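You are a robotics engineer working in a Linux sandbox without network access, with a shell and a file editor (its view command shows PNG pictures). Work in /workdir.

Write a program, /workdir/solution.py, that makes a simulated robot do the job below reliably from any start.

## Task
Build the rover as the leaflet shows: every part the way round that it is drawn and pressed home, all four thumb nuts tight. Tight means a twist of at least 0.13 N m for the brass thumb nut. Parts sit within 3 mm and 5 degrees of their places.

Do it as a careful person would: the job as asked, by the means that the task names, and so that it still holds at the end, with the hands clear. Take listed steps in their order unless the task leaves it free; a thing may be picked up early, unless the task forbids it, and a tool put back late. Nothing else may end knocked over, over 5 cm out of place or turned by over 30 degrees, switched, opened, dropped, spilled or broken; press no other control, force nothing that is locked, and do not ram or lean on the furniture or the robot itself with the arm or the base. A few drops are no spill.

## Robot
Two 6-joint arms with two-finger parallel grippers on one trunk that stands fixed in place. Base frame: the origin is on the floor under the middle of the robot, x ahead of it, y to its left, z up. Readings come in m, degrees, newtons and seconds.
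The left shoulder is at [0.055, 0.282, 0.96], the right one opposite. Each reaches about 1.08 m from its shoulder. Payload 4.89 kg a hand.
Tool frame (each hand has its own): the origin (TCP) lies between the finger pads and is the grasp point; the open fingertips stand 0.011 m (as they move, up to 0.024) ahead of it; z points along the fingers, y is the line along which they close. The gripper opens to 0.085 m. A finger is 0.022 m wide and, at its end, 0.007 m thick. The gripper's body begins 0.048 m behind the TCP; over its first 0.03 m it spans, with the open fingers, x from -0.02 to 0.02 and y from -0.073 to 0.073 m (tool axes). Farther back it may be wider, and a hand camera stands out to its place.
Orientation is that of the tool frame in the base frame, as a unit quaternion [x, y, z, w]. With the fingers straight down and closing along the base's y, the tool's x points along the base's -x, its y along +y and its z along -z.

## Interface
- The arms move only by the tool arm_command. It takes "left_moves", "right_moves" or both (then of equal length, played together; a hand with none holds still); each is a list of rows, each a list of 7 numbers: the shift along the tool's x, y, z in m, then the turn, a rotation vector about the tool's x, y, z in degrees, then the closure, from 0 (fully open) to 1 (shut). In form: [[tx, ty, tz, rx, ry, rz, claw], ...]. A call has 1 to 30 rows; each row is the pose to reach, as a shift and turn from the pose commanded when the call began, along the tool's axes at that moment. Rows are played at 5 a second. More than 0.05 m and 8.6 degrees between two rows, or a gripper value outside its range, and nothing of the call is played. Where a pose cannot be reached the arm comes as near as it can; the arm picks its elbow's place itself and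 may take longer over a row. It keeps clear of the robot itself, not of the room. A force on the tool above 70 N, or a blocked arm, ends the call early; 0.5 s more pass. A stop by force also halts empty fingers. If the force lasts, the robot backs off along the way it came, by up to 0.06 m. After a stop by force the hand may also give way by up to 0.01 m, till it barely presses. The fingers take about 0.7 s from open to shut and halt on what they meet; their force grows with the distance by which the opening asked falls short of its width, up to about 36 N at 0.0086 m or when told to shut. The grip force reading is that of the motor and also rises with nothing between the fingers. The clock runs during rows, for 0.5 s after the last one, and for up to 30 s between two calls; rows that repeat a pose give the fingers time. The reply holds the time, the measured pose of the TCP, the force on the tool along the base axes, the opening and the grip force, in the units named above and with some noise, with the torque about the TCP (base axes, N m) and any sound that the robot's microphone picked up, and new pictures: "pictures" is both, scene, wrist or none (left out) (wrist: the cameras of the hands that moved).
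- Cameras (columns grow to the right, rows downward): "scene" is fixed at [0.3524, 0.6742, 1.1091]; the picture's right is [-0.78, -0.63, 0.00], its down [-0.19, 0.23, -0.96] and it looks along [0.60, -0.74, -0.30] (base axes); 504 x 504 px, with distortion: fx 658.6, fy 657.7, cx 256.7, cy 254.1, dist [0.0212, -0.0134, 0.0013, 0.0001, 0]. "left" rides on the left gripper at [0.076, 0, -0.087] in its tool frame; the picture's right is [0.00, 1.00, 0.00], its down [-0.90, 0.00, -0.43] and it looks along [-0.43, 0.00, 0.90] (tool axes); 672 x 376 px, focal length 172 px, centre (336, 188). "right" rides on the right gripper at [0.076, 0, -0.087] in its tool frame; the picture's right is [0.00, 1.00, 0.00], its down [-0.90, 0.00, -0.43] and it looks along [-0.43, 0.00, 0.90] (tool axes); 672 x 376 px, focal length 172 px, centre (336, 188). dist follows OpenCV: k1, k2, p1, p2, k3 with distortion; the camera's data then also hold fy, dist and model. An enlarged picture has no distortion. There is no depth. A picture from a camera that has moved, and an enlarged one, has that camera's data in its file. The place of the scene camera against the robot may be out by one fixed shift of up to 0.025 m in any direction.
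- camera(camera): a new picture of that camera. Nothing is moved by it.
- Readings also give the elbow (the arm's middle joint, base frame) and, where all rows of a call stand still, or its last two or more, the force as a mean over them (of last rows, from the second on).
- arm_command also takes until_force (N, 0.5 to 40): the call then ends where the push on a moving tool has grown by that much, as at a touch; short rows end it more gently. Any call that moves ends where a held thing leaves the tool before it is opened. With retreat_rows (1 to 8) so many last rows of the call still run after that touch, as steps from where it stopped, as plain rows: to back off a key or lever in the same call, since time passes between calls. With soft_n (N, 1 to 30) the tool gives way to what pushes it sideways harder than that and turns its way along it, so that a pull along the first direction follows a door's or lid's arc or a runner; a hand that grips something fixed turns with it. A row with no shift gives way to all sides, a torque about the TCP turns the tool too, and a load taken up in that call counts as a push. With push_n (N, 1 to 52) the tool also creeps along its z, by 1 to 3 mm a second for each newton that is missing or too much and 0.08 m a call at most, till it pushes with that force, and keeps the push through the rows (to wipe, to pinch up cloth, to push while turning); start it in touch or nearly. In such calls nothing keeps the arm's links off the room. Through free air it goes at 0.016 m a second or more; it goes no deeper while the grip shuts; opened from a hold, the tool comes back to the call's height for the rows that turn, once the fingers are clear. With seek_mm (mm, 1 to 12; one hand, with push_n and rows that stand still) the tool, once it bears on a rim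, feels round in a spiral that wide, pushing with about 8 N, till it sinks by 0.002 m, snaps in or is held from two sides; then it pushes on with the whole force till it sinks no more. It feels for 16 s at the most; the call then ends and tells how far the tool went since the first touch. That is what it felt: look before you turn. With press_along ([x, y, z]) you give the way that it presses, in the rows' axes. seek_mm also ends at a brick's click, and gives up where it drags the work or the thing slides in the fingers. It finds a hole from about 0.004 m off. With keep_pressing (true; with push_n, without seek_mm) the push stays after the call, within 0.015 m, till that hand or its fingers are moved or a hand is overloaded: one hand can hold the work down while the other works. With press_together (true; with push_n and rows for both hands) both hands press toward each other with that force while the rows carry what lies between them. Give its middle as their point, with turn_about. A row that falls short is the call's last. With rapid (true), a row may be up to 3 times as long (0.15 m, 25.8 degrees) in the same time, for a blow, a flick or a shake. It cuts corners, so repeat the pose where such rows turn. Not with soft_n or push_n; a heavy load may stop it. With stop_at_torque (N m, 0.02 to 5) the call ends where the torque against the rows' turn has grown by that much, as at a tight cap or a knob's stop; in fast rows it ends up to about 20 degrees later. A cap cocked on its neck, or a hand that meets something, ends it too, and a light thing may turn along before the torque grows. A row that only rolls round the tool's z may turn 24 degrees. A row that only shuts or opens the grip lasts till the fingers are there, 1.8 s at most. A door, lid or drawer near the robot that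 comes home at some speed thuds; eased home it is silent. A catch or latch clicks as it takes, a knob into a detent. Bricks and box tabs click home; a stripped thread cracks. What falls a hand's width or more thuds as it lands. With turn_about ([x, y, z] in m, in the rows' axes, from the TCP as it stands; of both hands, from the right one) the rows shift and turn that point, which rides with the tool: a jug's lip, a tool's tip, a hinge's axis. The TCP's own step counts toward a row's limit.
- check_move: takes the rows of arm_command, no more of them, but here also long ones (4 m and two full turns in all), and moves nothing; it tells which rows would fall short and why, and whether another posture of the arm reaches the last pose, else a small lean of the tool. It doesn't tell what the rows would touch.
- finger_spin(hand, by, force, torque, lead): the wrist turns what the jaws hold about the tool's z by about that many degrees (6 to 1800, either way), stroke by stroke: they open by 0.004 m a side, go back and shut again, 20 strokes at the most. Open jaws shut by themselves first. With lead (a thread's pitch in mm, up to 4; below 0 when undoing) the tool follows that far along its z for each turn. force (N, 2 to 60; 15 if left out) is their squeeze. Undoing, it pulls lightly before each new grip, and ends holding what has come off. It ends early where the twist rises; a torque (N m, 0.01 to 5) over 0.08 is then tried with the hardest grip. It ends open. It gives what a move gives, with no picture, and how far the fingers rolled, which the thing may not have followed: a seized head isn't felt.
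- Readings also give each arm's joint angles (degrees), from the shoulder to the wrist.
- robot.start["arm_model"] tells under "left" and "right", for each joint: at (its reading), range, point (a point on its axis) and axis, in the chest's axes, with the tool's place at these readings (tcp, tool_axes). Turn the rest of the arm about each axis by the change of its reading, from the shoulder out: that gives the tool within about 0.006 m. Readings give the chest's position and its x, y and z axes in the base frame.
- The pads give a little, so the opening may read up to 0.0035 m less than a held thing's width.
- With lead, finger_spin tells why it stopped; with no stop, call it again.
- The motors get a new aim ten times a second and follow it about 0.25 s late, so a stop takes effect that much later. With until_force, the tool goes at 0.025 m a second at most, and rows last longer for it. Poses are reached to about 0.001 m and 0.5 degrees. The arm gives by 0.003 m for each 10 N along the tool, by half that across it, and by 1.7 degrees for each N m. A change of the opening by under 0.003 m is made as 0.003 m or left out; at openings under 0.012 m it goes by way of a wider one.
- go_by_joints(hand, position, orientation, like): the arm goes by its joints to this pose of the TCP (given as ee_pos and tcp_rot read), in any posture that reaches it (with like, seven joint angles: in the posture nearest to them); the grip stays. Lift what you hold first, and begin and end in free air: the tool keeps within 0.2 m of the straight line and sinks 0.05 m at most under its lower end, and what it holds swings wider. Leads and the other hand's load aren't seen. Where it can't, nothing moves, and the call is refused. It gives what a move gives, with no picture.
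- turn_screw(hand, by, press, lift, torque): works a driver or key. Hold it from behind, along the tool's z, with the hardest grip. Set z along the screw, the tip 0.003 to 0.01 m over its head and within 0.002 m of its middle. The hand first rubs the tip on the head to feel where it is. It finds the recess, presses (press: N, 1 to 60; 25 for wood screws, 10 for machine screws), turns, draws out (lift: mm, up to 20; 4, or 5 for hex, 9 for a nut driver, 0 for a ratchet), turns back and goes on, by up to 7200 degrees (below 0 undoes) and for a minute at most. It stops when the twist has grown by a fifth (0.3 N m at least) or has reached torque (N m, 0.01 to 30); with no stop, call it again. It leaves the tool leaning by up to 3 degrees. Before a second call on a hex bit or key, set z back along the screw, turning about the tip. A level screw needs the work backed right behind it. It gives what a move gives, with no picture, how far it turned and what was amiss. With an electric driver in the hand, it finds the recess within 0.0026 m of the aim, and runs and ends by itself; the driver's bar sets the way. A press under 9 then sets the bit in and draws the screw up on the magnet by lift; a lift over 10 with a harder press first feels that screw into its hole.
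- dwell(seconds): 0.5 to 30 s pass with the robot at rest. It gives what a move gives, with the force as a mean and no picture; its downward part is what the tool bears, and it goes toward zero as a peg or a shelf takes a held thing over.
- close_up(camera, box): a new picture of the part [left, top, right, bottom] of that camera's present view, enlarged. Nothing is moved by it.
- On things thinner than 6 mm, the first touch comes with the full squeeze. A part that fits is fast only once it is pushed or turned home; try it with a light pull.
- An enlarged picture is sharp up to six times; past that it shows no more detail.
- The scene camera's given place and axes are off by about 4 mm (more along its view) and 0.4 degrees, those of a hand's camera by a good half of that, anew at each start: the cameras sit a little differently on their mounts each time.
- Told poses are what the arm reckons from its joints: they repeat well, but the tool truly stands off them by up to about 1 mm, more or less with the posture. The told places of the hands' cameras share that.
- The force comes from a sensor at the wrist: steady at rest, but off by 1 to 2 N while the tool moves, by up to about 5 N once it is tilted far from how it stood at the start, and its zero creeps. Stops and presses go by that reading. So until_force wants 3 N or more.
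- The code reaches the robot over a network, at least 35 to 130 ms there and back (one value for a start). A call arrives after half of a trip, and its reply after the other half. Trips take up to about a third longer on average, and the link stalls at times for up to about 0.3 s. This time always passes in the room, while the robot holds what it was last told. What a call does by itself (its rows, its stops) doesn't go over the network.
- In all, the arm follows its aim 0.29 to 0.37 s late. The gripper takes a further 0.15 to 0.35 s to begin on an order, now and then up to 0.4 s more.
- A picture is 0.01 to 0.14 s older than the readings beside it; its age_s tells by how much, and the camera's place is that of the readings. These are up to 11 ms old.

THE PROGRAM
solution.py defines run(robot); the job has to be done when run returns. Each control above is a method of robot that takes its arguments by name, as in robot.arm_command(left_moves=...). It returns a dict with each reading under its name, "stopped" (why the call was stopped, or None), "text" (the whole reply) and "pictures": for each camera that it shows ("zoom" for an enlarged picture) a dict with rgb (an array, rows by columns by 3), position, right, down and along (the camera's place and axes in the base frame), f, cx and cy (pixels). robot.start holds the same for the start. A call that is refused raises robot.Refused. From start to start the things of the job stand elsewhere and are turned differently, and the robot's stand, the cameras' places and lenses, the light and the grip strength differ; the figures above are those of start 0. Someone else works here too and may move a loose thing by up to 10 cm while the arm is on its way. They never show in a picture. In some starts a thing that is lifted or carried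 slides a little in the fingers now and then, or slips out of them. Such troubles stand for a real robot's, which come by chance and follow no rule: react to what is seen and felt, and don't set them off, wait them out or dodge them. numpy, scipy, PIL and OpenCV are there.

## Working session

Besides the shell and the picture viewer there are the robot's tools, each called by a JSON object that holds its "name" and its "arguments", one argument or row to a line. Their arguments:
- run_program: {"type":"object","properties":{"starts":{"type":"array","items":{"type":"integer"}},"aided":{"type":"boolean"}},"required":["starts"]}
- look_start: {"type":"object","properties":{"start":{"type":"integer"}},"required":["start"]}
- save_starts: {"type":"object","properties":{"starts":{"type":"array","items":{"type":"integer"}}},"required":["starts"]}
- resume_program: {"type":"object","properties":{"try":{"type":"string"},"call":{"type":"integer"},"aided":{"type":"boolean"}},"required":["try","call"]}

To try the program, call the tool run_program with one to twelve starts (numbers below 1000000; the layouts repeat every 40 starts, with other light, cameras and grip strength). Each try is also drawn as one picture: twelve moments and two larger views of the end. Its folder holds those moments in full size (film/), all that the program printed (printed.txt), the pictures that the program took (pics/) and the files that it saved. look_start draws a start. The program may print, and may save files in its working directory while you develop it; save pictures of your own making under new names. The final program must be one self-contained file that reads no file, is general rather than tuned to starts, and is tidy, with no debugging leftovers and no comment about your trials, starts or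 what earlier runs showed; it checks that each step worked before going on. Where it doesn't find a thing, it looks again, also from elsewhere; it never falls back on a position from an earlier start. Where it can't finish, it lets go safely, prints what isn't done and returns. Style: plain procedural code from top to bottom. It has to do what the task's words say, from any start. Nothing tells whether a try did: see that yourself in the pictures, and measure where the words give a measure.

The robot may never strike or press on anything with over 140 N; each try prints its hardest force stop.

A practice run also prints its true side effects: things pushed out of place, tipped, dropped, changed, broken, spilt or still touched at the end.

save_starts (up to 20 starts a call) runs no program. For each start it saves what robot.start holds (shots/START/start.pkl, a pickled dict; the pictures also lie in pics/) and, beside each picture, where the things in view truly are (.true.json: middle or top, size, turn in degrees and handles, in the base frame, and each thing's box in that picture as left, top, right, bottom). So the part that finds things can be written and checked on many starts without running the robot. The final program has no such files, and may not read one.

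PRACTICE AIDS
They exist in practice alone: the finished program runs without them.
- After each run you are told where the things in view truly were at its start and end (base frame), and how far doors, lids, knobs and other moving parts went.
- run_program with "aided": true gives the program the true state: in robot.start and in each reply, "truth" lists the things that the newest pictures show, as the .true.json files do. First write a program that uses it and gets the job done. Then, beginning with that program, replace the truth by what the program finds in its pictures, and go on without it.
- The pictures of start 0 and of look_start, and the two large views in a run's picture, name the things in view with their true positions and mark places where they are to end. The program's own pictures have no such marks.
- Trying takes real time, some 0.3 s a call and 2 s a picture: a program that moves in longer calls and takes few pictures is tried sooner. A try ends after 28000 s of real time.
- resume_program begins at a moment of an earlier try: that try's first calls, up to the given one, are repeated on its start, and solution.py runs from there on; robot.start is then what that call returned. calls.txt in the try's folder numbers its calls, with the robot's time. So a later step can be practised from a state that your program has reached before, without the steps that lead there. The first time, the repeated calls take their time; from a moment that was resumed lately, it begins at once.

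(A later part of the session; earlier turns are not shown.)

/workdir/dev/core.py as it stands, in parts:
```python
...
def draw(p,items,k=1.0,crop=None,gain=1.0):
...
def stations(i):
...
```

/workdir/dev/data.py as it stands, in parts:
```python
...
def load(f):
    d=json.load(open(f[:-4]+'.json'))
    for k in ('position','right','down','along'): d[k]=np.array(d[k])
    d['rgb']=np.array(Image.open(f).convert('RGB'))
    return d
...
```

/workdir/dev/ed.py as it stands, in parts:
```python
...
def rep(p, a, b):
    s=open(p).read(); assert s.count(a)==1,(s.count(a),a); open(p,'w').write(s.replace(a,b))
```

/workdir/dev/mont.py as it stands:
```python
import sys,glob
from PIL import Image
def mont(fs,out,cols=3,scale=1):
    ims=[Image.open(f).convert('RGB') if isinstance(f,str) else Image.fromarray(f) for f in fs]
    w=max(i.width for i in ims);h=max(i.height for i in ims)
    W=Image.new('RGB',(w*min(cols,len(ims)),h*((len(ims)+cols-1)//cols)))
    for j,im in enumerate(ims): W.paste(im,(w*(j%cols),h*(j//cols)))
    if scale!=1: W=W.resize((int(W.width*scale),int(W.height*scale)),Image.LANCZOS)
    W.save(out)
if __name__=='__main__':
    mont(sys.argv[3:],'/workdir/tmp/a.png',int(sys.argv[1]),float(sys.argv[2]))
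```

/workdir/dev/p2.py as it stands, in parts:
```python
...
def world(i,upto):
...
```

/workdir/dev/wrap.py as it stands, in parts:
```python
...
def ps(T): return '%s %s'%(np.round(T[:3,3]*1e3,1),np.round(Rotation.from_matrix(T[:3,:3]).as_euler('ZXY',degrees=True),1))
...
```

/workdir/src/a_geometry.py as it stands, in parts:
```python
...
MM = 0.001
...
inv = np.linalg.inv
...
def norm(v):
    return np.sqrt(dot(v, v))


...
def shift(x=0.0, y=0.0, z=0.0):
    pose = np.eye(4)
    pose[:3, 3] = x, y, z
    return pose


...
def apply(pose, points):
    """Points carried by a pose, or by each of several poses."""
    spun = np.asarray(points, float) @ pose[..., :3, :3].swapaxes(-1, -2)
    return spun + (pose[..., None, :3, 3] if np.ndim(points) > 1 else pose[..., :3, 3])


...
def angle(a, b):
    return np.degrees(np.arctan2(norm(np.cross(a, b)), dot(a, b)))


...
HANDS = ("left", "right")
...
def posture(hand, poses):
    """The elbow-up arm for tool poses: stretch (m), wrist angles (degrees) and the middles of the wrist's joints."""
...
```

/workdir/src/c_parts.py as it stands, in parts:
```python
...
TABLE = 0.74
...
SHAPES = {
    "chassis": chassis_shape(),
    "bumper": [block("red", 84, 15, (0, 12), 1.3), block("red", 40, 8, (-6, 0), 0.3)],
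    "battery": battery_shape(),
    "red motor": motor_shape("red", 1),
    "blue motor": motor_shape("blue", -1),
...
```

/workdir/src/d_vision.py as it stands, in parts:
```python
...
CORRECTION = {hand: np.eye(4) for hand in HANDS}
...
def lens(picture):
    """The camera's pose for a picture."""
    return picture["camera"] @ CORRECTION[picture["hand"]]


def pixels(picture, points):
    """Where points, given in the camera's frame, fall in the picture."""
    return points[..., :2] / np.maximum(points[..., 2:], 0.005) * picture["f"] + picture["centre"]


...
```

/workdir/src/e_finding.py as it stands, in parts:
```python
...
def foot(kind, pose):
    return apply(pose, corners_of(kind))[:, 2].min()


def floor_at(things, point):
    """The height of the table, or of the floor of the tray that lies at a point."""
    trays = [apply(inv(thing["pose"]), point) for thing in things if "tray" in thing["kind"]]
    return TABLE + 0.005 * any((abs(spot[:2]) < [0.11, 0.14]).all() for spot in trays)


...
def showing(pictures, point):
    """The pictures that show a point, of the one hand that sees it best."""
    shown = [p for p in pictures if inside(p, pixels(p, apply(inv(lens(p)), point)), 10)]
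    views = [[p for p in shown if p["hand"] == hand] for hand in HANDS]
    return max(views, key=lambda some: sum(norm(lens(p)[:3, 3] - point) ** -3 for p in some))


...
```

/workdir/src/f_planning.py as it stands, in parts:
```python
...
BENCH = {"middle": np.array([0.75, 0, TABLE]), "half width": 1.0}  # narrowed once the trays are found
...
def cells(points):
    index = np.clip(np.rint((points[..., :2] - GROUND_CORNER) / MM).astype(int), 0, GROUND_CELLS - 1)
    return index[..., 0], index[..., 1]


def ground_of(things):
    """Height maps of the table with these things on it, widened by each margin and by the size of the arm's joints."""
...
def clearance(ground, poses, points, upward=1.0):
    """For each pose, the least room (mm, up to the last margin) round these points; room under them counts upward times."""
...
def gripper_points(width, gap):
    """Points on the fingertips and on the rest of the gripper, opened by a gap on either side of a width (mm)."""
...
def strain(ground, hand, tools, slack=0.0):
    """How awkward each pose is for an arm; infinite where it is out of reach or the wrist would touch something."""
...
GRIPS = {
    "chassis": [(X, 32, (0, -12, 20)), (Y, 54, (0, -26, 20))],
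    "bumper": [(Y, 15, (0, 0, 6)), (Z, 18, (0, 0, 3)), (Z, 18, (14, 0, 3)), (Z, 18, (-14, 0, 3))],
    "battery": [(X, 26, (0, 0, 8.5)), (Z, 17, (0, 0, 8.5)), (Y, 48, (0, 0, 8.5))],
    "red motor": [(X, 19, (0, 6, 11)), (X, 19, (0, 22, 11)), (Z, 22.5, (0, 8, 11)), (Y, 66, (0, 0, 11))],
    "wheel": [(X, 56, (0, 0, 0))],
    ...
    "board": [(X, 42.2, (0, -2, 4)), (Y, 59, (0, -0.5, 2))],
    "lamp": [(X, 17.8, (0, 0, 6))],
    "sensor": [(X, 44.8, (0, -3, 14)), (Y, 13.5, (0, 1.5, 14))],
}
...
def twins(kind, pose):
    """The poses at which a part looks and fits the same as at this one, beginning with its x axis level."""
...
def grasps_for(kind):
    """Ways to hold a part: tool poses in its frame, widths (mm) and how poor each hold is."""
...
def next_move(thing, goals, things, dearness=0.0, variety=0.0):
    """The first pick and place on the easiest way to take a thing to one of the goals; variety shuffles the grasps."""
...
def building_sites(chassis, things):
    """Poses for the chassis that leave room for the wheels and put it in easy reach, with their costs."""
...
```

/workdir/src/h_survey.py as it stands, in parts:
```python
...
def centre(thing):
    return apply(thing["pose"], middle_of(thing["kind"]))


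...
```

```bash
cd /workdir/dev && cat p1.py kv.py core.py ed.py; cat ../tmp/f1_all.txt | head -50
```

```text
from core import *
import core
BASE=list(SHAPES['chassis'])
def sim(i,say=True):
    SHAPES['chassis']=list(BASE); corners_of.cache_clear()
    W=pickle.load(open(f'../tmp/w{i}.pkl','rb'))['things']; ch=[t for t in W if t['kind']=='chassis'][0]; t0=time.time()
    BENCH.update({'middle':np.mean([t['pose'][:3,3] for t in W if 'tray' in t['kind']],0),'half width':0.6})
    for t in W:
        if t['kind'] not in LEVEL and t['kind']!='deck':
            f=floor_at(W,t['pose'][:3,3]); d=f-foot(t['kind'],t['pose'])
            if abs(d)<.004 or d>0: t['pose']=shift(0,0,d)@t['pose']
    G,c=building_sites(ch,W); m=next_move(ch,G,W,c); s='%d: site %.1f '%(i,c[0])
    if m is None: s+='CHASSIS STUCK'
    else:
        s+='%s%.1f %s y%.0f'%(m['hand'][0],m['cost'],np.round(m['to'][:2,3]*1e3),heading(m['to'][:,1])); ch['pose']=m['to']
    for kind,seats,_ in STEPS:
        seats=list(seats); s+=' |'+kind[:3]
        for t in [t for t in W if t['kind']==kind]:
            for k in range(5):
                goals=[(j,p) for j,st in enumerate(seats) for p in twins(kind,ch['pose']@st)]
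                m=next_move(t,[p for j,p in goals],W)
                if m is None: s+=' NONE'; j=0; break
                tl=lambda P:angle((P@m['grasp'])[:3,2],-Z)
                s+=' %s%.0f'%(m['hand'][0].upper(),m['cost'])+('(%.0f/%.0f)'%(tl(m['from']),tl(m['to'])) if max(tl(m['from']),tl(m['to']))>12 else '')+('' if m['goal'] is not None else '>')
                t['pose']=m['to']
                if m['goal'] is not None: j=goals[m['goal']][0]; break
            else: s+=' LOOP'; j=0
            W[:]=[x for x in W if x is not t]; SHAPES['chassis']+=moved(SHAPES[kind],seats.pop(j)); corners_of.cache_clear()
    print(s,'%.0fs'%(time.time()-t0),flush=True)
if __name__=='__main__':
    t0=time.time(); print({k:len(grasps_for(k)[0]) for k in GRIPS},time.time()-t0,[len(p) for p in gripper_points(20,2.5)])
    for i in sys.argv[1:]: sim(int(i))
from core import *
def kept(run):
    out=[]
    with open(glob.glob(f'/workdir/runs/{run}*')[0]+'/keep.pkl' if not run.endswith('/') else f'/workdir/runs/{run}keep.pkl','rb') as f:
        while True:
            try: out.append(pickle.load(f))
            except EOFError: return out
def setup(k):
    CORRECTION.update(k['corr']); THINGS[:]=k['things']; HELD.update(k['held'])
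    SHAPES['chassis']=chassis_shape()+[s for kk,t in k['built'] for s in moved(SHAPES[kk],t)]; corners_of.cache_clear()
    return [{**p,'rgb':cv2.imdecode(p['jpg'],1).astype(np.float32),'blockers':[(gripper_shape(p['open']),p['camera']@inv(MOUNT))]} for p in k['pictures']]
def show(ks,cols=3,scale=0.66,edges=True):
    ims=[]
    for k in ks:
        for p in setup(k):
            im=draw(p,[(SHAPES[k['kind']],k['pose'])] if edges and k['pose'] is not None else []).copy(); cv2.putText(im,'%s %s c%d'%(k['tag'],k['kind'],k['call']),(5,20),0,0.7,(255,0,255),2); ims.append(im)
    mont(ims,'/workdir/tmp/a.png',cols,scale)
if __name__=='__main__':
    K=kept(sys.argv[1]+'/'); a,b=int(sys.argv[2]),int(sys.argv[3]); tags=sys.argv[4].split(',') if len(sys.argv)>4 else None
    show([k for k in K if a<=k['call']<=b and (not tags or k['tag'] in tags)])
import sys,glob,pickle,time,json,os
os.environ.setdefault('OMP_NUM_THREADS','1');os.environ.setdefault('OPENBLAS_NUM_THREADS','1')
sys.path.insert(0,'/workdir'); sys.path.insert(0,'/workdir/dev')
for _f in sorted(glob.glob('/workdir/src/*.py')): exec(compile(open(_f).read(),_f,'exec'))
cv2.setNumThreads(1)
from mont import mont
from data import load
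from tools_truth import truth
np.set_printoptions(suppress=True,precision=2,linewidth=160)
def at(x,y,z,yaw=0,rx=0,ry=0): return shift(x,y,z)@turn(Z,yaw)@turn(X,rx)@turn(Y,ry)
def conv(p,hand=None,opening=85):
    T=np.eye(4); T[:3,0]=p['right'];T[:3,1]=p['down'];T[:3,2]=p['along'];T[:3,3]=p['position']
    u,s,vt=np.linalg.svd(T[:3,:3]); T[:3,:3]=u@vt
    op=int(round(p['opening']*1e3)) if 'opening' in p else opening
    return dict(camera=T,hand=hand or p['hand'],f=p['f'],centre=np.array([p['cx'],p['cy']]),rgb=cv2.GaussianBlur(p['rgb'].astype(np.float32),(0,0),0.7),blockers=[(gripper_shape(op),T@inv(MOUNT))])
def draw(p,items,k=1.0,crop=None,gain=1.0):
    sp=[edges_in(p,s,T,3/k)['spots'] for s,T in items]; im=np.clip(p['rgb']*gain,0,255).astype(np.uint8); lo=np.zeros(2)
    if crop is not None and len(sp[0]):
        lo=np.maximum(sp[0].min(0)-crop,0).astype(int); hi=(sp[0].max(0)+crop).astype(int); im=im[lo[1]:hi[1],lo[0]:hi[0]]
    im=cv2.resize(im,None,fx=k,fy=k,interpolation=cv2.INTER_CUBIC)
    for uv in sp:
      for u,v in ((uv-lo)*k).astype(int):
        if 0<=v<im.shape[0] and 0<=u<im.shape[1]: im[v,u]=(0,255,0)
    return im
def ps(T): return '%s %s'%(np.round(T[:3,3]*1e3,1),np.round(Rotation.from_matrix(T[:3,:3]).as_euler('ZXY',degrees=True),2))
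import warnings; warnings.filterwarnings('ignore',message='Gimbal')
def tiles(i):
    run=[r for r in sorted(glob.glob(f'/workdir/runs/*_start{i}')) if 6<=int(r.split('/')[-1][:3])<=9][0]
    ps=[load(f) for f in sorted(glob.glob(run+'/pics/*zoom.png'))]
    hands=['right','left']+[('right','left')[(k//4)%2] for k in range(24)]
    return [conv(p,h) for p,h in zip(ps,hands)]
def tposes(i):
    out=[]
    for t in truth(i):
        n=t['name']; c=np.array(t['centre']); y=t['yaw']
        for key,kind,dz in (('chassis','chassis',26.5),('battery','battery',8.5),('deck','deck',7),('red-ended','red motor',11),('blue-ended','blue motor',11),('spacer','spacer',0),('nut','nut',5.5),('bumper','bumper',3),('wheel','wheel',0)):
            if key in n: out.append((kind,at(*c,y+180)@shift(0,0,-dz*MM),t['tilt']))
    return out
def stations(i):
    f=f'/workdir/tmp/st{i}.pkl'
    run=[r for r in sorted(glob.glob(f'/workdir/runs/*_start{i}')) if 6<=int(r.split('/')[-1][:3])<=9][0]
    ps=[load(f) for f in sorted(glob.glob(run+'/pics/*zoom.png'))]
    out=[conv(ps[0],'right'),conv(ps[1],'left')]
    for k in range(6):
        ts=sorted(ps[2+4*k:6+4*k],key=lambda t:(-round(t['cy']),-round(t['cx'])))
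        a,b,c,d=[t['rgb'].astype(np.float32) for t in ts]
        def join(a,b,ax):
            g=np.sqrt(np.median((a.take(-1,ax)+1)/(b.take(0,ax)+1))); return np.concatenate([a/g,b*g],ax)
        out.append(conv({**ts[0],'rgb':join(join(a,b,1),join(c,d,1),0)},('right','left')[k%2]))
    for p in out[:2]:
        g=balance(p)
        for q in out:
            if q['hand']==p['hand']: q['rgb']=balanced(q['rgb'],g)
    return out

def note(*a): print(*a)
def keep(*a,**k): pass
def sub(p, a, b, new):
    s=open(p).read(); i=s.index(a); j=s.index(b,i) if b else len(s); open(p,'w').write(s[:i]+new+s[j:])
def rep(p, a, b):
    s=open(p).read(); assert s.count(a)==1,(s.count(a),a); open(p,'w').write(s.replace(a,b))
0: 0.44 0.28 0.46 leaf 0.37 [175. -34.] 2 |dec 46 |whe 64 52 |red 57 |blu 72 |bat 60 |boa 37 |bum 54 |sen 49 |lam 55 |nut 51 50 45 43 |spa 46 46 46 43 22s
1: 0.39 0.32 0.41 leaf 0.36 [177.   4.] 4 |dec 48 |whe 60 51 |red 55 (26) |blu 71 |bat 62 |boa 34 |bum 57 |sen 52 |lam 38 |nut 60 56 48 46 |spa 45 44 39 34
    TILT nut 11 true 0 [858.7 -42.9 742. ] [-83.44  10.33  -2.51] 24s
2: 0.44 0.30 0.38 leaf 0.31 [191.  -5.] 6 |dec 52 |whe 54 52 |red 59 |blu 51 |bat 60 |boa 34 (22) |bum 71 |sen 47 |lam 49 |nut 54 49 48 46 |spa 45 44 43 43 (30) 26s
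3: 0.43 0.25 0.38 leaf 0.43 [202. -41.] 0 |dec 47 |whe 51 48 |red 56 |blu 54 |bat 49 |boa 35 (19) |bum 70 (60) |sen 53 |lam 42 (29) |nut 52 50 50 48 |spa 40 38 38 36 29s
4: 0.45 0.26 0.50 leaf 0.46 [190. -11.] 1 |dec 46 |whe 55 51 |red 52 |blu 57 |bat 44 |boa 34 |bum 76 (30) |sen 58 |lam 49 |nut 56 51 50 45 (39) |spa 47 45 45 38
    TILT bumper 9 true 0 [ 842.8 -286.   753.1] [89.8  -0.45 -9.2 ] 25s
5: 0.37 0.27 0.38 leaf 0.37 [190. -33.] 4 |dec 48 |whe 66 53 |red 58 |blu 51 |bat 63 |boa 34 (19) |bum 73 (46) |sen 53 |lam 50 |nut 51 50 48 42 |spa 48 47 44 43 (30) 29s
6: 0.38 0.32 0.51 leaf 0.38 [193.  -3.] -0 |dec 49 |whe 65 45 |red 61 |blu 55 |bat 60 |boa 38 (20) |bum 72 (38) |sen 53 |lam 28 |nut 51 49 47 44 (38) |spa 41 41 39 37 27s
7: 0.33 0.33 0.41 leaf 0.44 [194.  -7.] 0 |dec 47 |whe 66 46 |red 60 |blu 57 |bat 61 |boa 38 (24) |bum 73 (41) |sen 46 |lam 48 |nut 65 51 50 40 |spa 47 44 43 38
    TILT nut 177 true 0 [ 884.6 -347.   747.9] [-179.5    -3.3   178.91]
    TILT nut 10 true 0 [ 866.7 -284.4  741. ] [160.54  10.28  -0.78] 26s
8: 0.32 0.38 0.43 leaf 0.36 [187.  -5.] 0 |dec 47 |whe 64 40 |red 55 |blu 48 |bat 52 |boa 23 |bum 58 |sen 40 |lam 42 |nut 51 48 46 42 |spa 46 44 43 40 24s
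9: 0.45 0.32 0.43 leaf 0.34 [181.  48.] 1 |dec 47 |whe 61 49 |red 56 |blu 61 |bat 53 (27) |boa 31 |bum 52 |sen 43 |lam 48 |nut 54 52 50 49 |spa 45 44 42 40 26s
10: 0.44 0.30 0.47 leaf 0.43 [194.  26.] 3 |dec 47 |whe 54 49 |red 66 |blu 64 |bat 52 |boa 37 |bum 75 |sen 52 |lam 42 |nut 53 51 49 46 |spa 44 44 43 42 22s
11: 0.45 0.33 0.52 leaf 0.45 [181.   5.] 0 |dec 49 |whe 67 48 |red 60 |blu 55 |bat 65 |boa 39 (25) |bum 76 (33) |sen 60 |lam 43 |nut 51 50 49 46 |spa 45 44 43 40 24s
12: 0.45 0.26 0.49 leaf 0.23 [198. -17.] 0 |dec 49 |whe 58 45 |red 54 |blu 65 |bat 49 |boa 29 (27) |bum 59 |sen 51 |lam 49 |nut 59 57 53 53 |spa 44 44 40 40 29s
13: 0.39 0.35 0.42 leaf 0.44 [185. -21.] -4 |dec 49 |whe 59 54 |red 64 |blu 65 |bat 55 |boa 44 (29) |bum 68 |sen 55 |lam 48 |nut 51 51 49 48 |spa 49 46 46 42 (32) 28s
14: 0.41 0.28 0.42 leaf 0.33 [205.  39.] 4 |dec 35 |whe 64 45 |red 60 (28) |blu 47 (26) |bat 63 |boa 32 |bum 50 |sen 55 |lam 42 |nut 53 53 46 45 (44) |spa 50 47 45 45
    TILT deck 1 true 0 [983.5 264.1 756.1] [8.43 0.25 1.23]
    MISS nut [ 957. -314.] 91.0 32s
15: 0.40 0.30 0.42 leaf 0.43 [183. -18.] -1 |dec 46 |whe 65 47 |red 60 |blu 68 |bat 52 (27) |boa 36 |bum 66 (30) |sen 53 |lam 52 |nut 51 50 49 45 |spa 46 45 44 41 26s
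16: 0.38 0.33 0.42 leaf 0.34 [202.  46.] 2 |dec 43 |whe 66 46 |red 62 |blu 60 |bat 57 |boa 32 (25) |bum 78 (47) |sen 56 |lam 37 |nut 58 49 48 41 |spa 51 48 45 45
    TILT nut 9 true 0 [ 820.2 -409.4  746.9] [-48.23   9.24   0.51] 25s
17: 0.49 0.24 0.43 leaf 0.46 [192. -22.] -1 |dec 54 |whe 60 53 |red 54 |blu 58 |bat 55 |boa 35 |bum 60 |sen 45 |lam 54 |nut 57 49 48 46 |spa 48 47 46 41
    MISS spacer [595. 255.] 6.0 21s
18: 0.46 0.31 0.46 leaf 0.46 [188.  38.] 0 |dec 47 |whe 62 50 |red 60 |blu 54 |bat 61 |boa 36 |bum 69 |sen 53 |lam 47 |nut 57 52 51 48 (41) |spa 47 43 41 37 23s
19: 0.36 0.32 0.48 leaf 0.43 [201.  11.] 6 |dec 46 |whe 66 50 |red 59 (40) |blu 60 (42) |bat 57 |boa 34 |bum 70 |sen 57 |lam 52 |nut 56 53 51 44 |spa 51 48 44 43 22s
20: 0.42 0.31 0.50 leaf 0.42 [189. -12.] 6 |dec 46 |whe 71 51 |red 68 |blu 60 |bat 60 |boa 32 |bum 69 |sen 48 |lam 48 |nut 58 54 48 45 |spa 49 49 48 47 28s
21: 0.38 0.30 0.43 leaf 0.29 [185. -57.] -3 |dec 51 |whe 55 34 |red 52 (27) |blu 47 (26) |bat 47 |boa 28 |bum 55 |sen 45 |lam 31 |nut 43 43 42 |spa 41 40 39 38
    MISS blue motor [ 707. -102.] 5.0
    MISS bumper [653.  -1.] 6.0
    MISS nut [806. -15.] 6.0
    MISS nut [ 878. -149.] 5.0
    MISS nut [ 949. -152.] 5.0
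    MISS nut [ 807. -194.] 88.0 27s
22: 0.44 0.26 0.37 leaf 0.38 [185.  -2.] -0 |dec 51 |whe 55 47 |red 58 |blu 62 |bat 62 |boa 36 |bum 63 |sen 51 |lam 30 |nut 60 49 42 42 |spa 49 46 45 39 23s
23: 0.40 0.35 0.46 leaf 0.39 [190.  -7.] 3 |dec 45 |whe 61 52 |red 60 |blu 63 |bat 53 |boa 37 (31) |bum 64 (51) |sen 49 |lam 53 |nut 52 51 46 44 |spa 45 43 41 40
    TILT bumper 15 true 0 [ 741.6 -134.6  749.8] [ 89.67  -0.3  -14.61] 22s
24: 0.42 0.30 0.49 leaf 0.39 [208.  -1.] -2 |dec 47 |whe 57 52 |red 45 |blu 64 |bat 52 |boa 37 |bum 69 |sen 51 |lam 55 |nut 56 54 53 45 |spa 52 38 36 32 24s
25: 0.39 0.29 0.38 leaf 0.35 [204.  51.] -5 |dec 46 |whe 63 46 |red 58 |blu 57 |bat 53 |boa 31 (27) |bum 73 |sen 53 |lam 44 |nut 57 55 52 42 |spa 48 47 41 41
    TILT nut 2 true 180 [1066.1 -168.4  737.4] [ 5.61 -1.52  0.18] 26s
26: 0.43 0.30 0.40 leaf 0.41 [195.   3.] -2 |dec 46 |whe 53 52 |red 60 (36) |blu 61 |bat 55 |boa 34 |bum 59 |sen 49 |lam 44 |nut 62 53 53 51 |spa 44 43 43 39
    TILT nut 10 true 0 [ 903.9 -209.6  745.7] [-59.66   9.88  -1.23]
    TILT nut 12 true 0 [ 890.  -109.4  740.1] [-112.19   11.88    0.55]
    TILT nut 174 true 0 [ 814.5 -352.4  752.9] [-178.21   -3.3   175.27] 25s
27: 0.42 0.28 0.43 leaf 0.36 [202.  28.] 4 |dec 44 |whe 52 49 |red 59 |blu 59 |bat 54 (36) |boa 33 |bum 70 (30) |sen 52 |lam 44 |nut 49 49 49 48 (47) |spa 42 41 39 36
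    MISS nut [ 882. -215.] 239.0 29s
28: 0.41 0.22 0.35 leaf 0.48 [182.  28.] 3 |dec 49 |whe 49 43 |red 47 |blu 59 |bat 44 |boa 28 (19) |bum 59 |sen 44 |lam 53 |nut 56 50 43 43 (32) |spa 40 38 38 37
    TILT nut 15 true 0 [ 886.3 -151.4  744.9] [-103.9    15.4     0.51]
```

```bash
cd /workdir/dev && cat > p3.py <<'E'
from p2 import *
def crop(i,kind,r=0.045):
    W,ch,t,goals=world(i,kind); pics=showing(stations(i)[2:],centre(t)); out=[]
    W0=pickle.load(open(f'../tmp/w{i}.pkl','rb')); CORRECTION.update(W0.get('corr',{}))
    p=min(pics,key=lambda p:norm(lens(p)[:3,3]-centre(t)))
    c=pixels(p,apply(inv(lens(p)),centre(t))); d=r*p['f']/norm(lens(p)[:3,3]-centre(t))
    im=draw(p,[(SHAPES[kind],t['pose'])],1.0)
    im=cv2.warpAffine(im,np.array([[160/d,0,160-c[0]*160/d],[0,160/d,160-c[1]*160/d]]),(320,320),flags=cv2.INTER_CUBIC)
    cv2.putText(im,'%d %s'%(i,kind),(5,20),0,0.6,(255,0,255),2)
    print(i,kind,ps(t['pose']),'foot %.1f'%((foot(kind,t['pose'])-floor_at(W,centre(t)))*1e3),'near',[(o['kind'],round(norm(centre(o)-centre(t))*1e3)) for o in W if o is not t and norm(centre(o)-centre(t))<0.08])
    return im
if __name__=='__main__':
    ims=[crop(int(a.split(':')[1]),a.split(':')[0]) for a in sys.argv[1:]]
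    mont(ims,'/workdir/tmp/a.png',4,1.0)
E
python p3.py sensor:3 sensor:5 sensor:7 sensor:25 sensor:26 sensor:39 sensor:30 lamp:3 lamp:14 lamp:23 lamp:31 lamp:32
```

```text
3 sensor [976.8 -46.1 748.2] [ 96.33 -87.58 -22.46] foot 0.0 near []
5 sensor [ 686.7 -115.5  748.2] [-122.05  -87.99  -21.47] foot 0.0 near []
7 sensor [981.1 -84.9 748.2] [104.81 -85.6  -21.21] foot 0.0 near []
25 sensor [933.2 -92.6 753.7] [  60.21  -88.86 -130.19] foot 0.0 near []
26 sensor [928.2 -93.8 748.9] [ 118.45  -88.54 -155.72] foot 0.0 near []
39 sensor [899.7 -44.2 748.1] [100.17 -88.18   7.65] foot 0.0 near []
30 sensor [958.9 -69.9 757.3] [  97.18  -69.05 -146.09] foot -5.0 near []
3 lamp [ 955.7 -216.3  754.3] [ 145.56   84.76 -135.02] foot 0.0 near []
14 lamp [1023.3 -242.1  749.4] [ -26.21   86.2  -164.47] foot 0.0 near []
23 lamp [ 682.4 -266.   754.9] [-59.28  82.9  144.71] foot 0.0 near []
31 lamp [ 784.7 -354.6  749.2] [  18.74   83.49 -118.77] foot 0.0 near []
32 lamp [ 988.3 -204.8  749.5] [-111.26   81.56  123.  ] foot 0.0 near []
```

View /workdir/tmp/a.png

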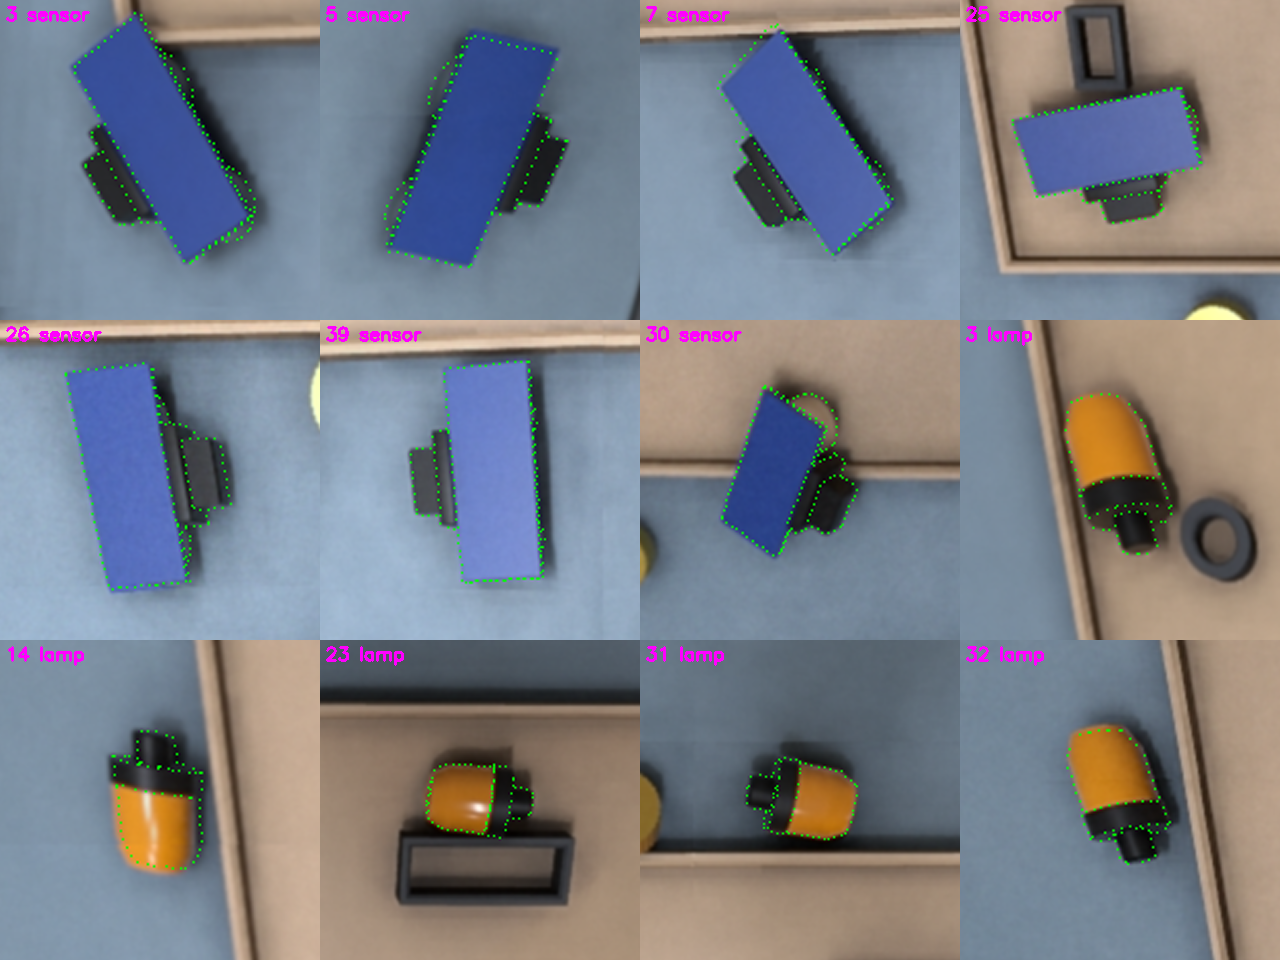

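```bash
cd /workdir/dev && python - <<'E'
from ed import *
p='../src/f_planning.py'
rep(p,'"lamp": [(X, 17.8, (0, 0, 6))],','"lamp": [(X, 17.8, (0, 0, 6)), (Z, 26.8, (0, 0, 7.2))],')
rep(p,'(Y, 13.5, (0, 1.5, 14))],','(Y, 13.5, (0, 1.5, 14)), (Z, 31, (0, -2, 8.5))],')
E
python p2.py sensor 3 5 7 25 26 39 & python p2.py lamp 3 14 23 31 32; wait
cat > p4.py <<'E'
from p2 import *
def scene(i):
    W,ch=world(i,'chassis'); G,c=building_sites(ch,W); m=next_move(ch,G,W,c)
    g=ground_of(W)[...,0]; im=cv2.applyColorMap(np.clip((g-TABLE)/0.06*255,0,255).astype(np.uint8),cv2.COLORMAP_JET)[...,::-1].copy()
    for P,col in ([(m['to'],(255,255,255))] if m else [])+[(G[0],(255,0,255))]:
        x,y=cells(apply(P,np.array([[-54,-88,0],[54,-88,0],[54,88,0],[0,100,0],[-54,88,0]])*MM)); cv2.polylines(im,[np.stack([y,x],1).astype(np.int32)],True,col,2)
    im=im[50:850,50:1250][::-1,::-1].copy(); cv2.putText(im,'%d'%i,(5,40),0,1.5,(255,255,255),3)
    print(i,'mid',BENCH['middle'][:2],ps(ch['pose']),c[:2],m and (m['hand'],m['cost']))
    return im
if __name__=='__main__': mont([scene(int(a)) for a in sys.argv[1:]],'/workdir/tmp/a.png',3,0.42)
E
python p4.py 5 15 30 31 33 35 36 25 14
```

```text
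3 lamp mid [0.83 0.08] [ 955.7 -216.3  754.3] [ 145.56   84.76 -135.02] rover [772.8  32.3 740. ] [-0.  0.  0.] take [ 0 72] leave [210 210] stations 60 st->goal 32 start->st 25
14 lamp mid [0.87 0.02] [1023.3 -242.1  749.4] [ -26.21   86.2  -164.47] rover [824.5  52.8 740. ] [-105.    0.    0.] take [  0 144] leave [210 210] stations 60 st->goal 36 start->st 33
23 lamp mid [0.74 0.08] [ 682.4 -266.   754.9] [-59.28  82.9  144.71] rover [705.   94.5 740. ] [-0.  0.  0.] take [144 240] leave [210 210] stations 60 st->goal 47 start->st 60
31 lamp mid [0.78 0.03] [ 784.7 -354.6  749.2] [  18.74   83.49 -118.77] rover [753.1  71.7 740. ] [-90.   0.   0.] take [  0 144] leave [210 210] stations 60 st->goal 42 start->st 45
32 lamp mid [0.83 0.03] [ 988.3 -204.8  749.5] [-111.26   81.56  123.  ] rover [823.9  61.  740. ] [-0.  0.  0.] take [ 0 72] leave [210 210] stations 60 st->goal 50 start->st 53
3 sensor mid [0.83 0.08] [976.8 -46.1 748.2] [ 96.33 -87.58 -22.46] rover [772.8  32.3 740. ] [-0.  0.  0.] take [10  0] leave [279 165] stations 120 st->goal 31 start->st 27
5 sensor mid [ 0.84 -0.03] [ 686.7 -115.5  748.2] [-122.05  -87.99  -21.47] rover [778.5 -25.2 740. ] [-90.   0.   0.] take [68 84] leave [165 161] stations 120 st->goal 30 start->st 49
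7 sensor mid [0.89 0.03] [981.1 -84.9 748.2] [104.81 -85.6  -21.21] rover [825.7  61.1 740. ] [-90.   0.   0.] take [0 0] leave [150  95] stations 120 st->goal 30 start->st 0
25 sensor mid [0.83 0.08] [933.2 -92.6 753.7] [  60.21  -88.86 -130.19] rover [792.8  81.3 740. ] [-15.   0.   0.] take [0 0] leave [255 115] stations 120 st->goal 23 start->st 0
26 sensor mid [0.83 0.02] [928.2 -93.8 748.9] [ 118.45  -88.54 -155.72] rover [794.5  52.7 740. ] [-105.    0.    0.] take [ 0 20] leave [122 111] stations 120 st->goal 23 start->st 23
39 sensor mid [0.84 0.08] [899.7 -44.2 748.1] [100.17 -88.18   7.65] rover [777.6  99.8 740. ] [-90.   0.   0.] take [24 49] leave [184 111] stations 120 st->goal 23 start->st 44
5 mid [ 0.84 -0.03] [889.4 -66.6 740. ] [-82.03  -0.    -0.  ] [2.45 2.47] ('right', np.float64(6.431542955523133))
15 mid [0.88 0.03] [922.2  15.1 740. ] [-81.64  -0.     0.  ] [7.53 7.59] None
30 mid [0.88 0.09] [895.8  41.8 740. ] [108.52  -0.     0.  ] [6.79 6.87] None
31 mid [0.78 0.03] [792.8  87.9 740. ] [-81.55   0.    -0.  ] [3.24 3.25] ('left', np.float64(6.732908676071935))
33 mid [ 0.88 -0.02] [861.4  -3.1 740. ] [-92.04  -0.    -0.  ] [3.95 3.98] ('right', np.float64(8.143849405464312))
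35 mid [0.87 0.03] [890.8  40.6 740. ] [50.89  0.    0.  ] [3.6  3.62] None
36 mid [ 0.89 -0.06] [931.3 -80.  740. ] [89.51  0.   -0.  ] [5.43 6.48] None
25 mid [0.83 0.08] [788.6 100.6 740. ] [93.27 -0.   -0.  ] [3.42 3.48] ('left', np.float64(7.262911608932833))
14 mid [0.87 0.02] [901.9  62.4 740. ] [-178.96    0.     -0.  ] [4.02 4.31] ('left', np.float64(8.687619240835005))
```

View /workdir/tmp/a.png

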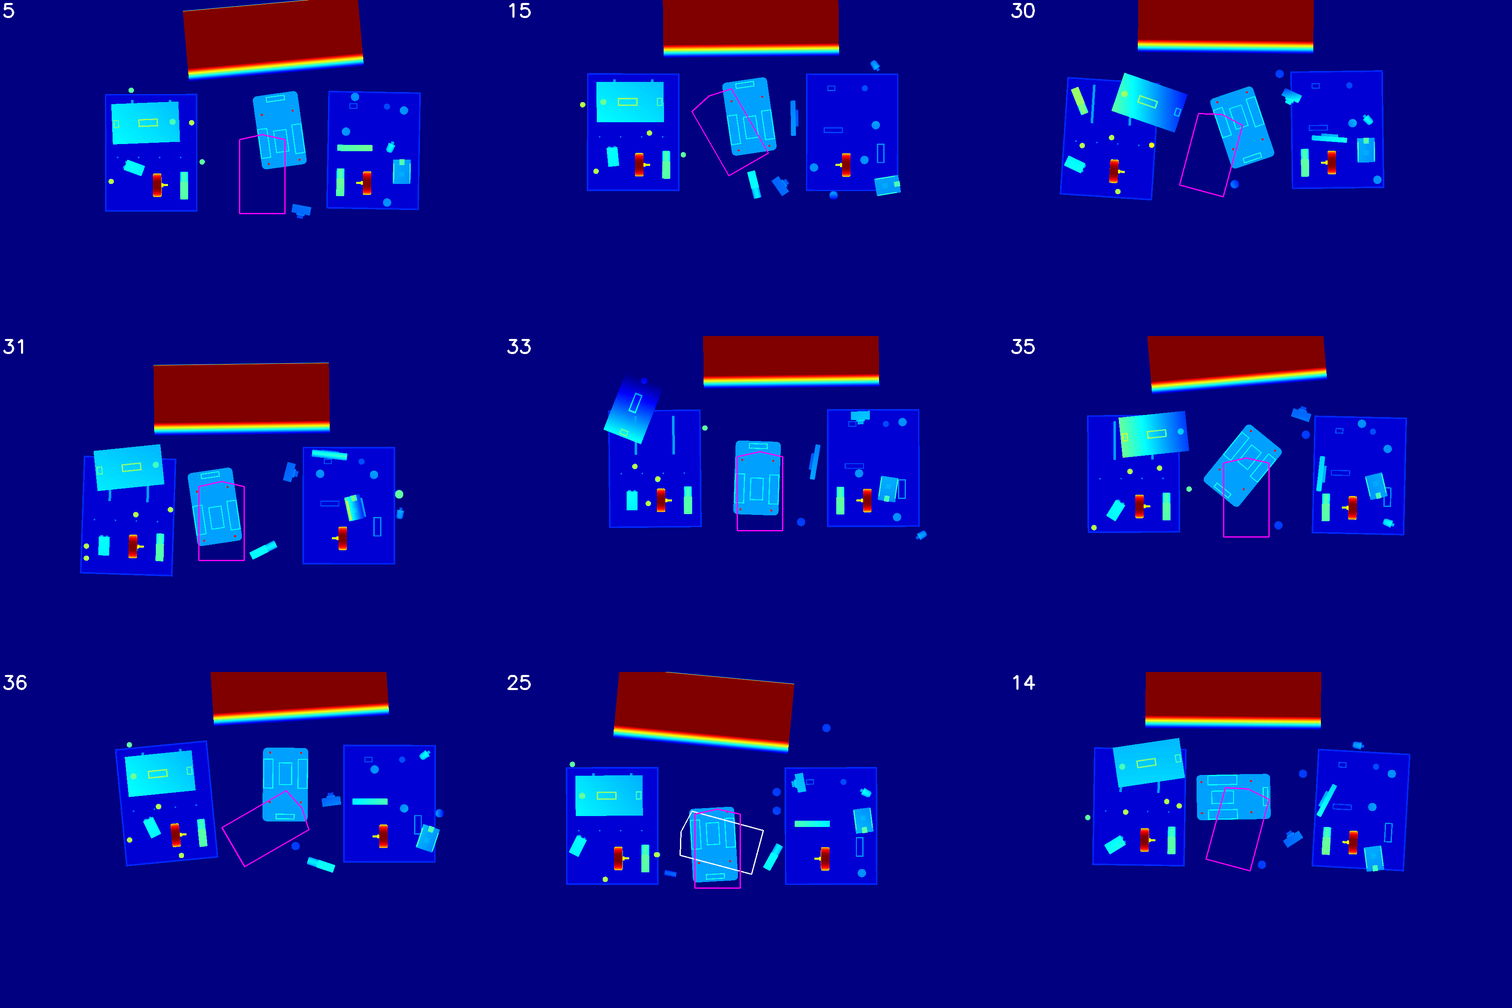

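```bash
cd /workdir/dev && python - <<'E'
from ed import *
p='../src/f_planning.py'
rep(p,'"chassis": [(X, 32, (0, -12, 20)), (Y, 54, (0, -26, 20))],','"chassis": [(X, 32, (0, -12, 20)), (Y, 54, (0, -26, 20)), (X, 78.8, (0, 42, 42)), (X, 78.8, (0, -76, 42))],')
E
(python p2.py deck 33 35 36 14 30; python p2.py bumper 15 31) & python p4.py 15 30 35 36; wait
python - <<'E'
from core import *
for k in GRIPS:
    g,w,c=grasps_for(k); print(k,len(g),{ww:(int((w==ww).sum()),np.round(c[w==ww].min(),1)) for ww in sorted(set(w.tolist()))})
g,w,c=grasps_for('deck')
for a,b,d in list(zip(g,w,c))[::2]: print(ps(a),b,round(d,1))
E
```

```text
15 mid [0.88 0.03] [922.2  15.1 740. ] [-81.64  -0.     0.  ] [7.53 7.59] ('right', np.float64(11.653947051339532))
30 mid [0.88 0.09] [895.8  41.8 740. ] [108.52  -0.     0.  ] [6.79 6.87] ('left', np.float64(10.923718549750603))
35 mid [0.87 0.03] [890.8  40.6 740. ] [50.89  0.    0.  ] [3.6  3.62] ('left', np.float64(7.261436641710333))
36 mid [ 0.89 -0.06] [931.3 -80.  740. ] [89.51  0.   -0.  ] [5.43 6.48] ('right', np.float64(9.103635336965311))
33 deck mid [ 0.88 -0.02] [1032.7  289.2  747.9] [68.55  9.04  0.31] rover [824.2  -9.8 740. ] [-90.   0.   0.] take [0 0] leave [46 46] stations 24 st->goal 0 start->st 0
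35 deck mid [0.87 0.03] [965.4 252.4 757. ] [5.9  6.39 0.25] rover [829.3  21.7 740. ] [-0.  0.  0.] take [2 0] leave [46 42] stations 24 st->goal 2 start->st 1
36 deck mid [ 0.89 -0.06] [957.4 218.1 757.8] [-174.25   -1.08   -0.84] rover [826.3 -32.5 740. ] [-150.    0.    0.] take [6 0] leave [42 35] stations 36 st->goal 16 start->st 9
14 deck mid [0.87 0.02] [983.3 264.1 756.5] [-171.57   -0.12   -0.99] rover [824.5  52.8 740. ] [-105.    0.    0.] take [2 0] leave [37 42] stations 36 st->goal 13 start->st 3
30 deck mid [0.88 0.09] [955.  262.6 755.5] [160.95  -5.79  -2.02] rover [829.9 116.3 740. ] [-105.    0.    0.] take [14  0] leave [38  8] stations 48 st->goal 28 start->st 22
15 bumper mid [0.88 0.03] [918.  -95.3 748.6] [ -25.92   87.68 -153.1 ] rover [884.6  61.1 740. ] [-60.   0.   0.] take [100 160] leave [92  0] stations 108 st->goal 26 start->st 69
31 bumper mid [0.78 0.03] [ 920.4 -185.8  752.3] [-94.9   47.83  -2.22] rover [753.1  71.7 740. ] [-90.   0.   0.] take [0 0] leave [122 108] stations 108 st->goal 32 start->st 0
chassis 704 {32.0: (2, np.float64(1.6)), 54.0: (2, np.float64(1.9)), 78.8: (700, np.float64(1.1))}
bumper 2848 {15: (708, np.float64(0.1)), 18: (2140, np.float64(0.0))}
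battery 2134 {17: (720, np.float64(2.0)), 26: (718, np.float64(0.0)), 48: (696, np.float64(2.0))}
red motor 2880 {19.0: (1440, np.float64(0.2)), 22.5: (720, np.float64(2.2)), 66.0: (720, np.float64(2.0))}
wheel 720 {56: (720, np.float64(0.2))}
spacer 2140 {12.9: (2140, np.float64(0.0))}
deck 50 {17.4: (24, np.float64(0.4)), 45.4: (26, np.float64(2.3))}
nut 720 {19.8: (720, np.float64(0.0))}
board 1258 {42.2: (692, np.float64(0.1)), 59.0: (566, np.float64(2.0))}
lamp 1436 {17.8: (716, np.float64(0.0)), 26.8: (720, np.float64(2.0))}
sensor 1470 {13.5: (148, np.float64(2.2)), 31.0: (640, np.float64(2.1)), 44.8: (682, np.float64(0.2))}
blue motor 2880 {19.0: (1440, np.float64(0.2)), 22.5: (720, np.float64(2.2)), 66.0: (720, np.float64(2.0))}
[ 0.  -2.4 30.7] [-90.   0. 165.] 17.4 1.7
[-0.   3.8 30.6] [-90.   0. 165.] 17.4 1.0
[ 0.  -8.  29.8] [-90.   0. 180.] 17.4 1.6
[ 0.  -8.  28.3] [-90.   0. 180.] 17.4 1.3
[-0.  -2.  31.3] [-90.   0. 180.] 17.4 1.0
[-0.  -2.  29.8] [-90.   0. 180.] 17.4 0.7
[-0.  -2.  28.3] [-90.   0. 180.] 17.4 0.4
[-0.   4.  31.3] [-90.   0. 180.] 17.4 1.7
[-0.   4.  29.8] [-90.   0. 180.] 17.4 1.4
[-0.   4.  28.3] [-90.   0. 180.] 17.4 1.2
[ 0.  -7.8 30.6] [ -90.    0. -165.] 17.4 1.1
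[-0.  -1.6 30.7] [ -90.    0. -165.] 17.4 1.7
[ 1.1 -6.  28.3] [ -0.   0. 165.] 45.4 3.6
[-5.1 -6.  28.2] [ -0.   0. 165.] 45.4 2.9
[ 6.  -6.  28.8] [ -0.   0. 180.] 45.4 3.7
[ 6.  -6.  27.3] [ -0.   0. 180.] 45.4 3.3
[ 6.  -6.  25.8] [ -0.   0. 180.] 45.4 3.1
[-0.  -6.  28.8] [ -0.   0. 180.] 45.4 2.8
[-0.  -6.  27.3] [ -0.   0. 180.] 45.4 2.5
[-0.  -6.  25.8] [ -0.   0. 180.] 45.4 2.3
[-6.  -6.  28.8] [ -0.   0. 180.] 45.4 3.8
[-6.  -6.  27.3] [ -0.   0. 180.] 45.4 3.5
[-6.  -6.  25.8] [ -0.   0. 180.] 45.4 3.2
[ 5.1 -6.  28.2] [  -0.    0. -165.] 45.4 2.9
[-1.1 -6.  28.3] [  -0.    0. -165.] 45.4 3.6
```

```bash
cd /workdir/dev && cat > p5.py <<'E'
from p2 import *
def why(i,kind):
    W,ch,t,goals=world(i,kind); g=ground_of([o for o in W if o is not t]); grasps,widths,poor=grasps_for(kind)
    tools=(np.array(twins(kind,t['pose']))[:,None]@grasps); w=np.broadcast_to(widths,tools.shape[:2]).ravel(); tools=tools.reshape(-1,4,4)
    fair=(angle(tools[:,:3,2],-Z)<61)&(abs(tools[:,2,1])<0.6)
    for ww in sorted(set(widths)):
        T=tools[fair&(w==ww)]
        if not len(T): print(i,kind,ww,'none fair'); continue
        st=np.array([(strain(g,h,T)<np.inf)&(strain(g,h,shift(0,0,.04)@T,.8)<np.inf) for h in HANDS]); tips,rest=gripper_points(ww,2.5)
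        a=clearance(g,T,tips,2.0); b=clearance(g,T,rest); ok=st.any(0); fr=(a>1.2)&(b>3.5)
        print(i,kind,ww,'fair',len(T),'reach',st.sum(1),'tips ok',(a>1.2).sum(),'rest ok',(b>3.5).sum(),'best tips among reach',a[ok].max() if ok.any() else None,'min stretch among free',[np.round(posture(h,T[fr])['stretch'].min(),3) for h in HANDS] if fr.any() else None,'y',T[0,:3,1])
for a in sys.argv[1:]: why(int(a.split(':')[1]),a.split(':')[0])
E
python p5.py sensor:7 sensor:25 sensor:3 sensor:26 sensor:30 bumper:31; python p3.py bumper:31 bumper:4 bumper:23 bumper:15 sensor:30 sensor:33 sensor:35 sensor:25
```

```text
7 sensor 13.5 none fair
7 sensor 31.0 fair 224 reach [6 0] tips ok 103 rest ok 180 best tips among reach -4.766357 min stretch among free [np.float64(0.804), np.float64(0.844)] y [-0.81 -0.59  0.07]
7 sensor 44.8 fair 240 reach [ 0 84] tips ok 2 rest ok 203 best tips among reach -1.8970641 min stretch among free None y [-0.59  0.81  0.03]
25 sensor 13.5 none fair
25 sensor 31.0 fair 252 reach [ 8 42] tips ok 2 rest ok 150 best tips among reach 0.0 min stretch among free [np.float64(0.917), np.float64(0.827)] y [ 0.18 -0.98 -0.01]
25 sensor 44.8 fair 270 reach [0 0] tips ok 117 rest ok 232 best tips among reach None min stretch among free [np.float64(0.804), np.float64(0.813)] y [-0.98 -0.18  0.02]
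3 sensor 13.5 none fair
3 sensor 31.0 fair 252 reach [28  0] tips ok 84 rest ok 186 best tips among reach 5.0 min stretch among free [np.float64(0.781), np.float64(0.875)] y [-0.88 -0.48  0.04]
3 sensor 44.8 fair 240 reach [ 0 60] tips ok 27 rest ok 157 best tips among reach 0.0 min stretch among free [np.float64(0.926), np.float64(0.886)] y [-0.48  0.88  0.02]
26 sensor 13.5 none fair
26 sensor 31.0 fair 252 reach [ 0 66] tips ok 134 rest ok 217 best tips among reach 11.700438 min stretch among free [np.float64(0.814), np.float64(0.796)] y [ 1.    0.07 -0.02]
26 sensor 44.8 fair 240 reach [16 45] tips ok 0 rest ok 173 best tips among reach 0.044165526 min stretch among free None y [ 0.07 -1.    0.01]
30 sensor 13.5 none fair
30 sensor 31.0 fair 224 reach [ 0 36] tips ok 8 rest ok 187 best tips among reach 1.9290417 min stretch among free [np.float64(1.001), np.float64(0.772)] y [ 0.84 -0.46 -0.3 ]
30 sensor 44.8 fair 240 reach [ 8 60] tips ok 138 rest ok 180 best tips among reach 12.0 min stretch among free [np.float64(0.766), np.float64(0.785)] y [-0.41 -0.89  0.2 ]
31 bumper 15 none fair
31 bumper 18 none fair
31 bumper [ 920.4 -185.8  752.3] [-94.9   47.83  -2.22] foot 0.0 near [('nut', 52)]
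4 bumper [ 842.5 -285.8  755.4] [ 89.99   0.93 -13.27] foot 0.0 near [('tan tray', 48), ('lamp', 72)]
23 bumper [ 741.6 -134.7  751.7] [89.98 -0.17  2.  ] foot 0.0 near [('tan tray', 47), ('nut', 54)]
15 bumper [918.  -95.3 748.6] [ -25.92   87.68 -153.1 ] foot 0.0 near []
30 sensor [958.9 -69.9 757.3] [  97.18  -69.05 -146.09] foot -5.0 near []
33 sensor [ 996.2 -249.7  753.9] [ 122.02  -88.41 -150.2 ] foot 0.0 near []
35 sensor [1024.  -102.8  748. ] [ 82.48 -87.51  10.77] foot 0.0 near []
25 sensor [933.2 -92.6 753.7] [  60.21  -88.86 -130.19] foot 0.0 near []
```

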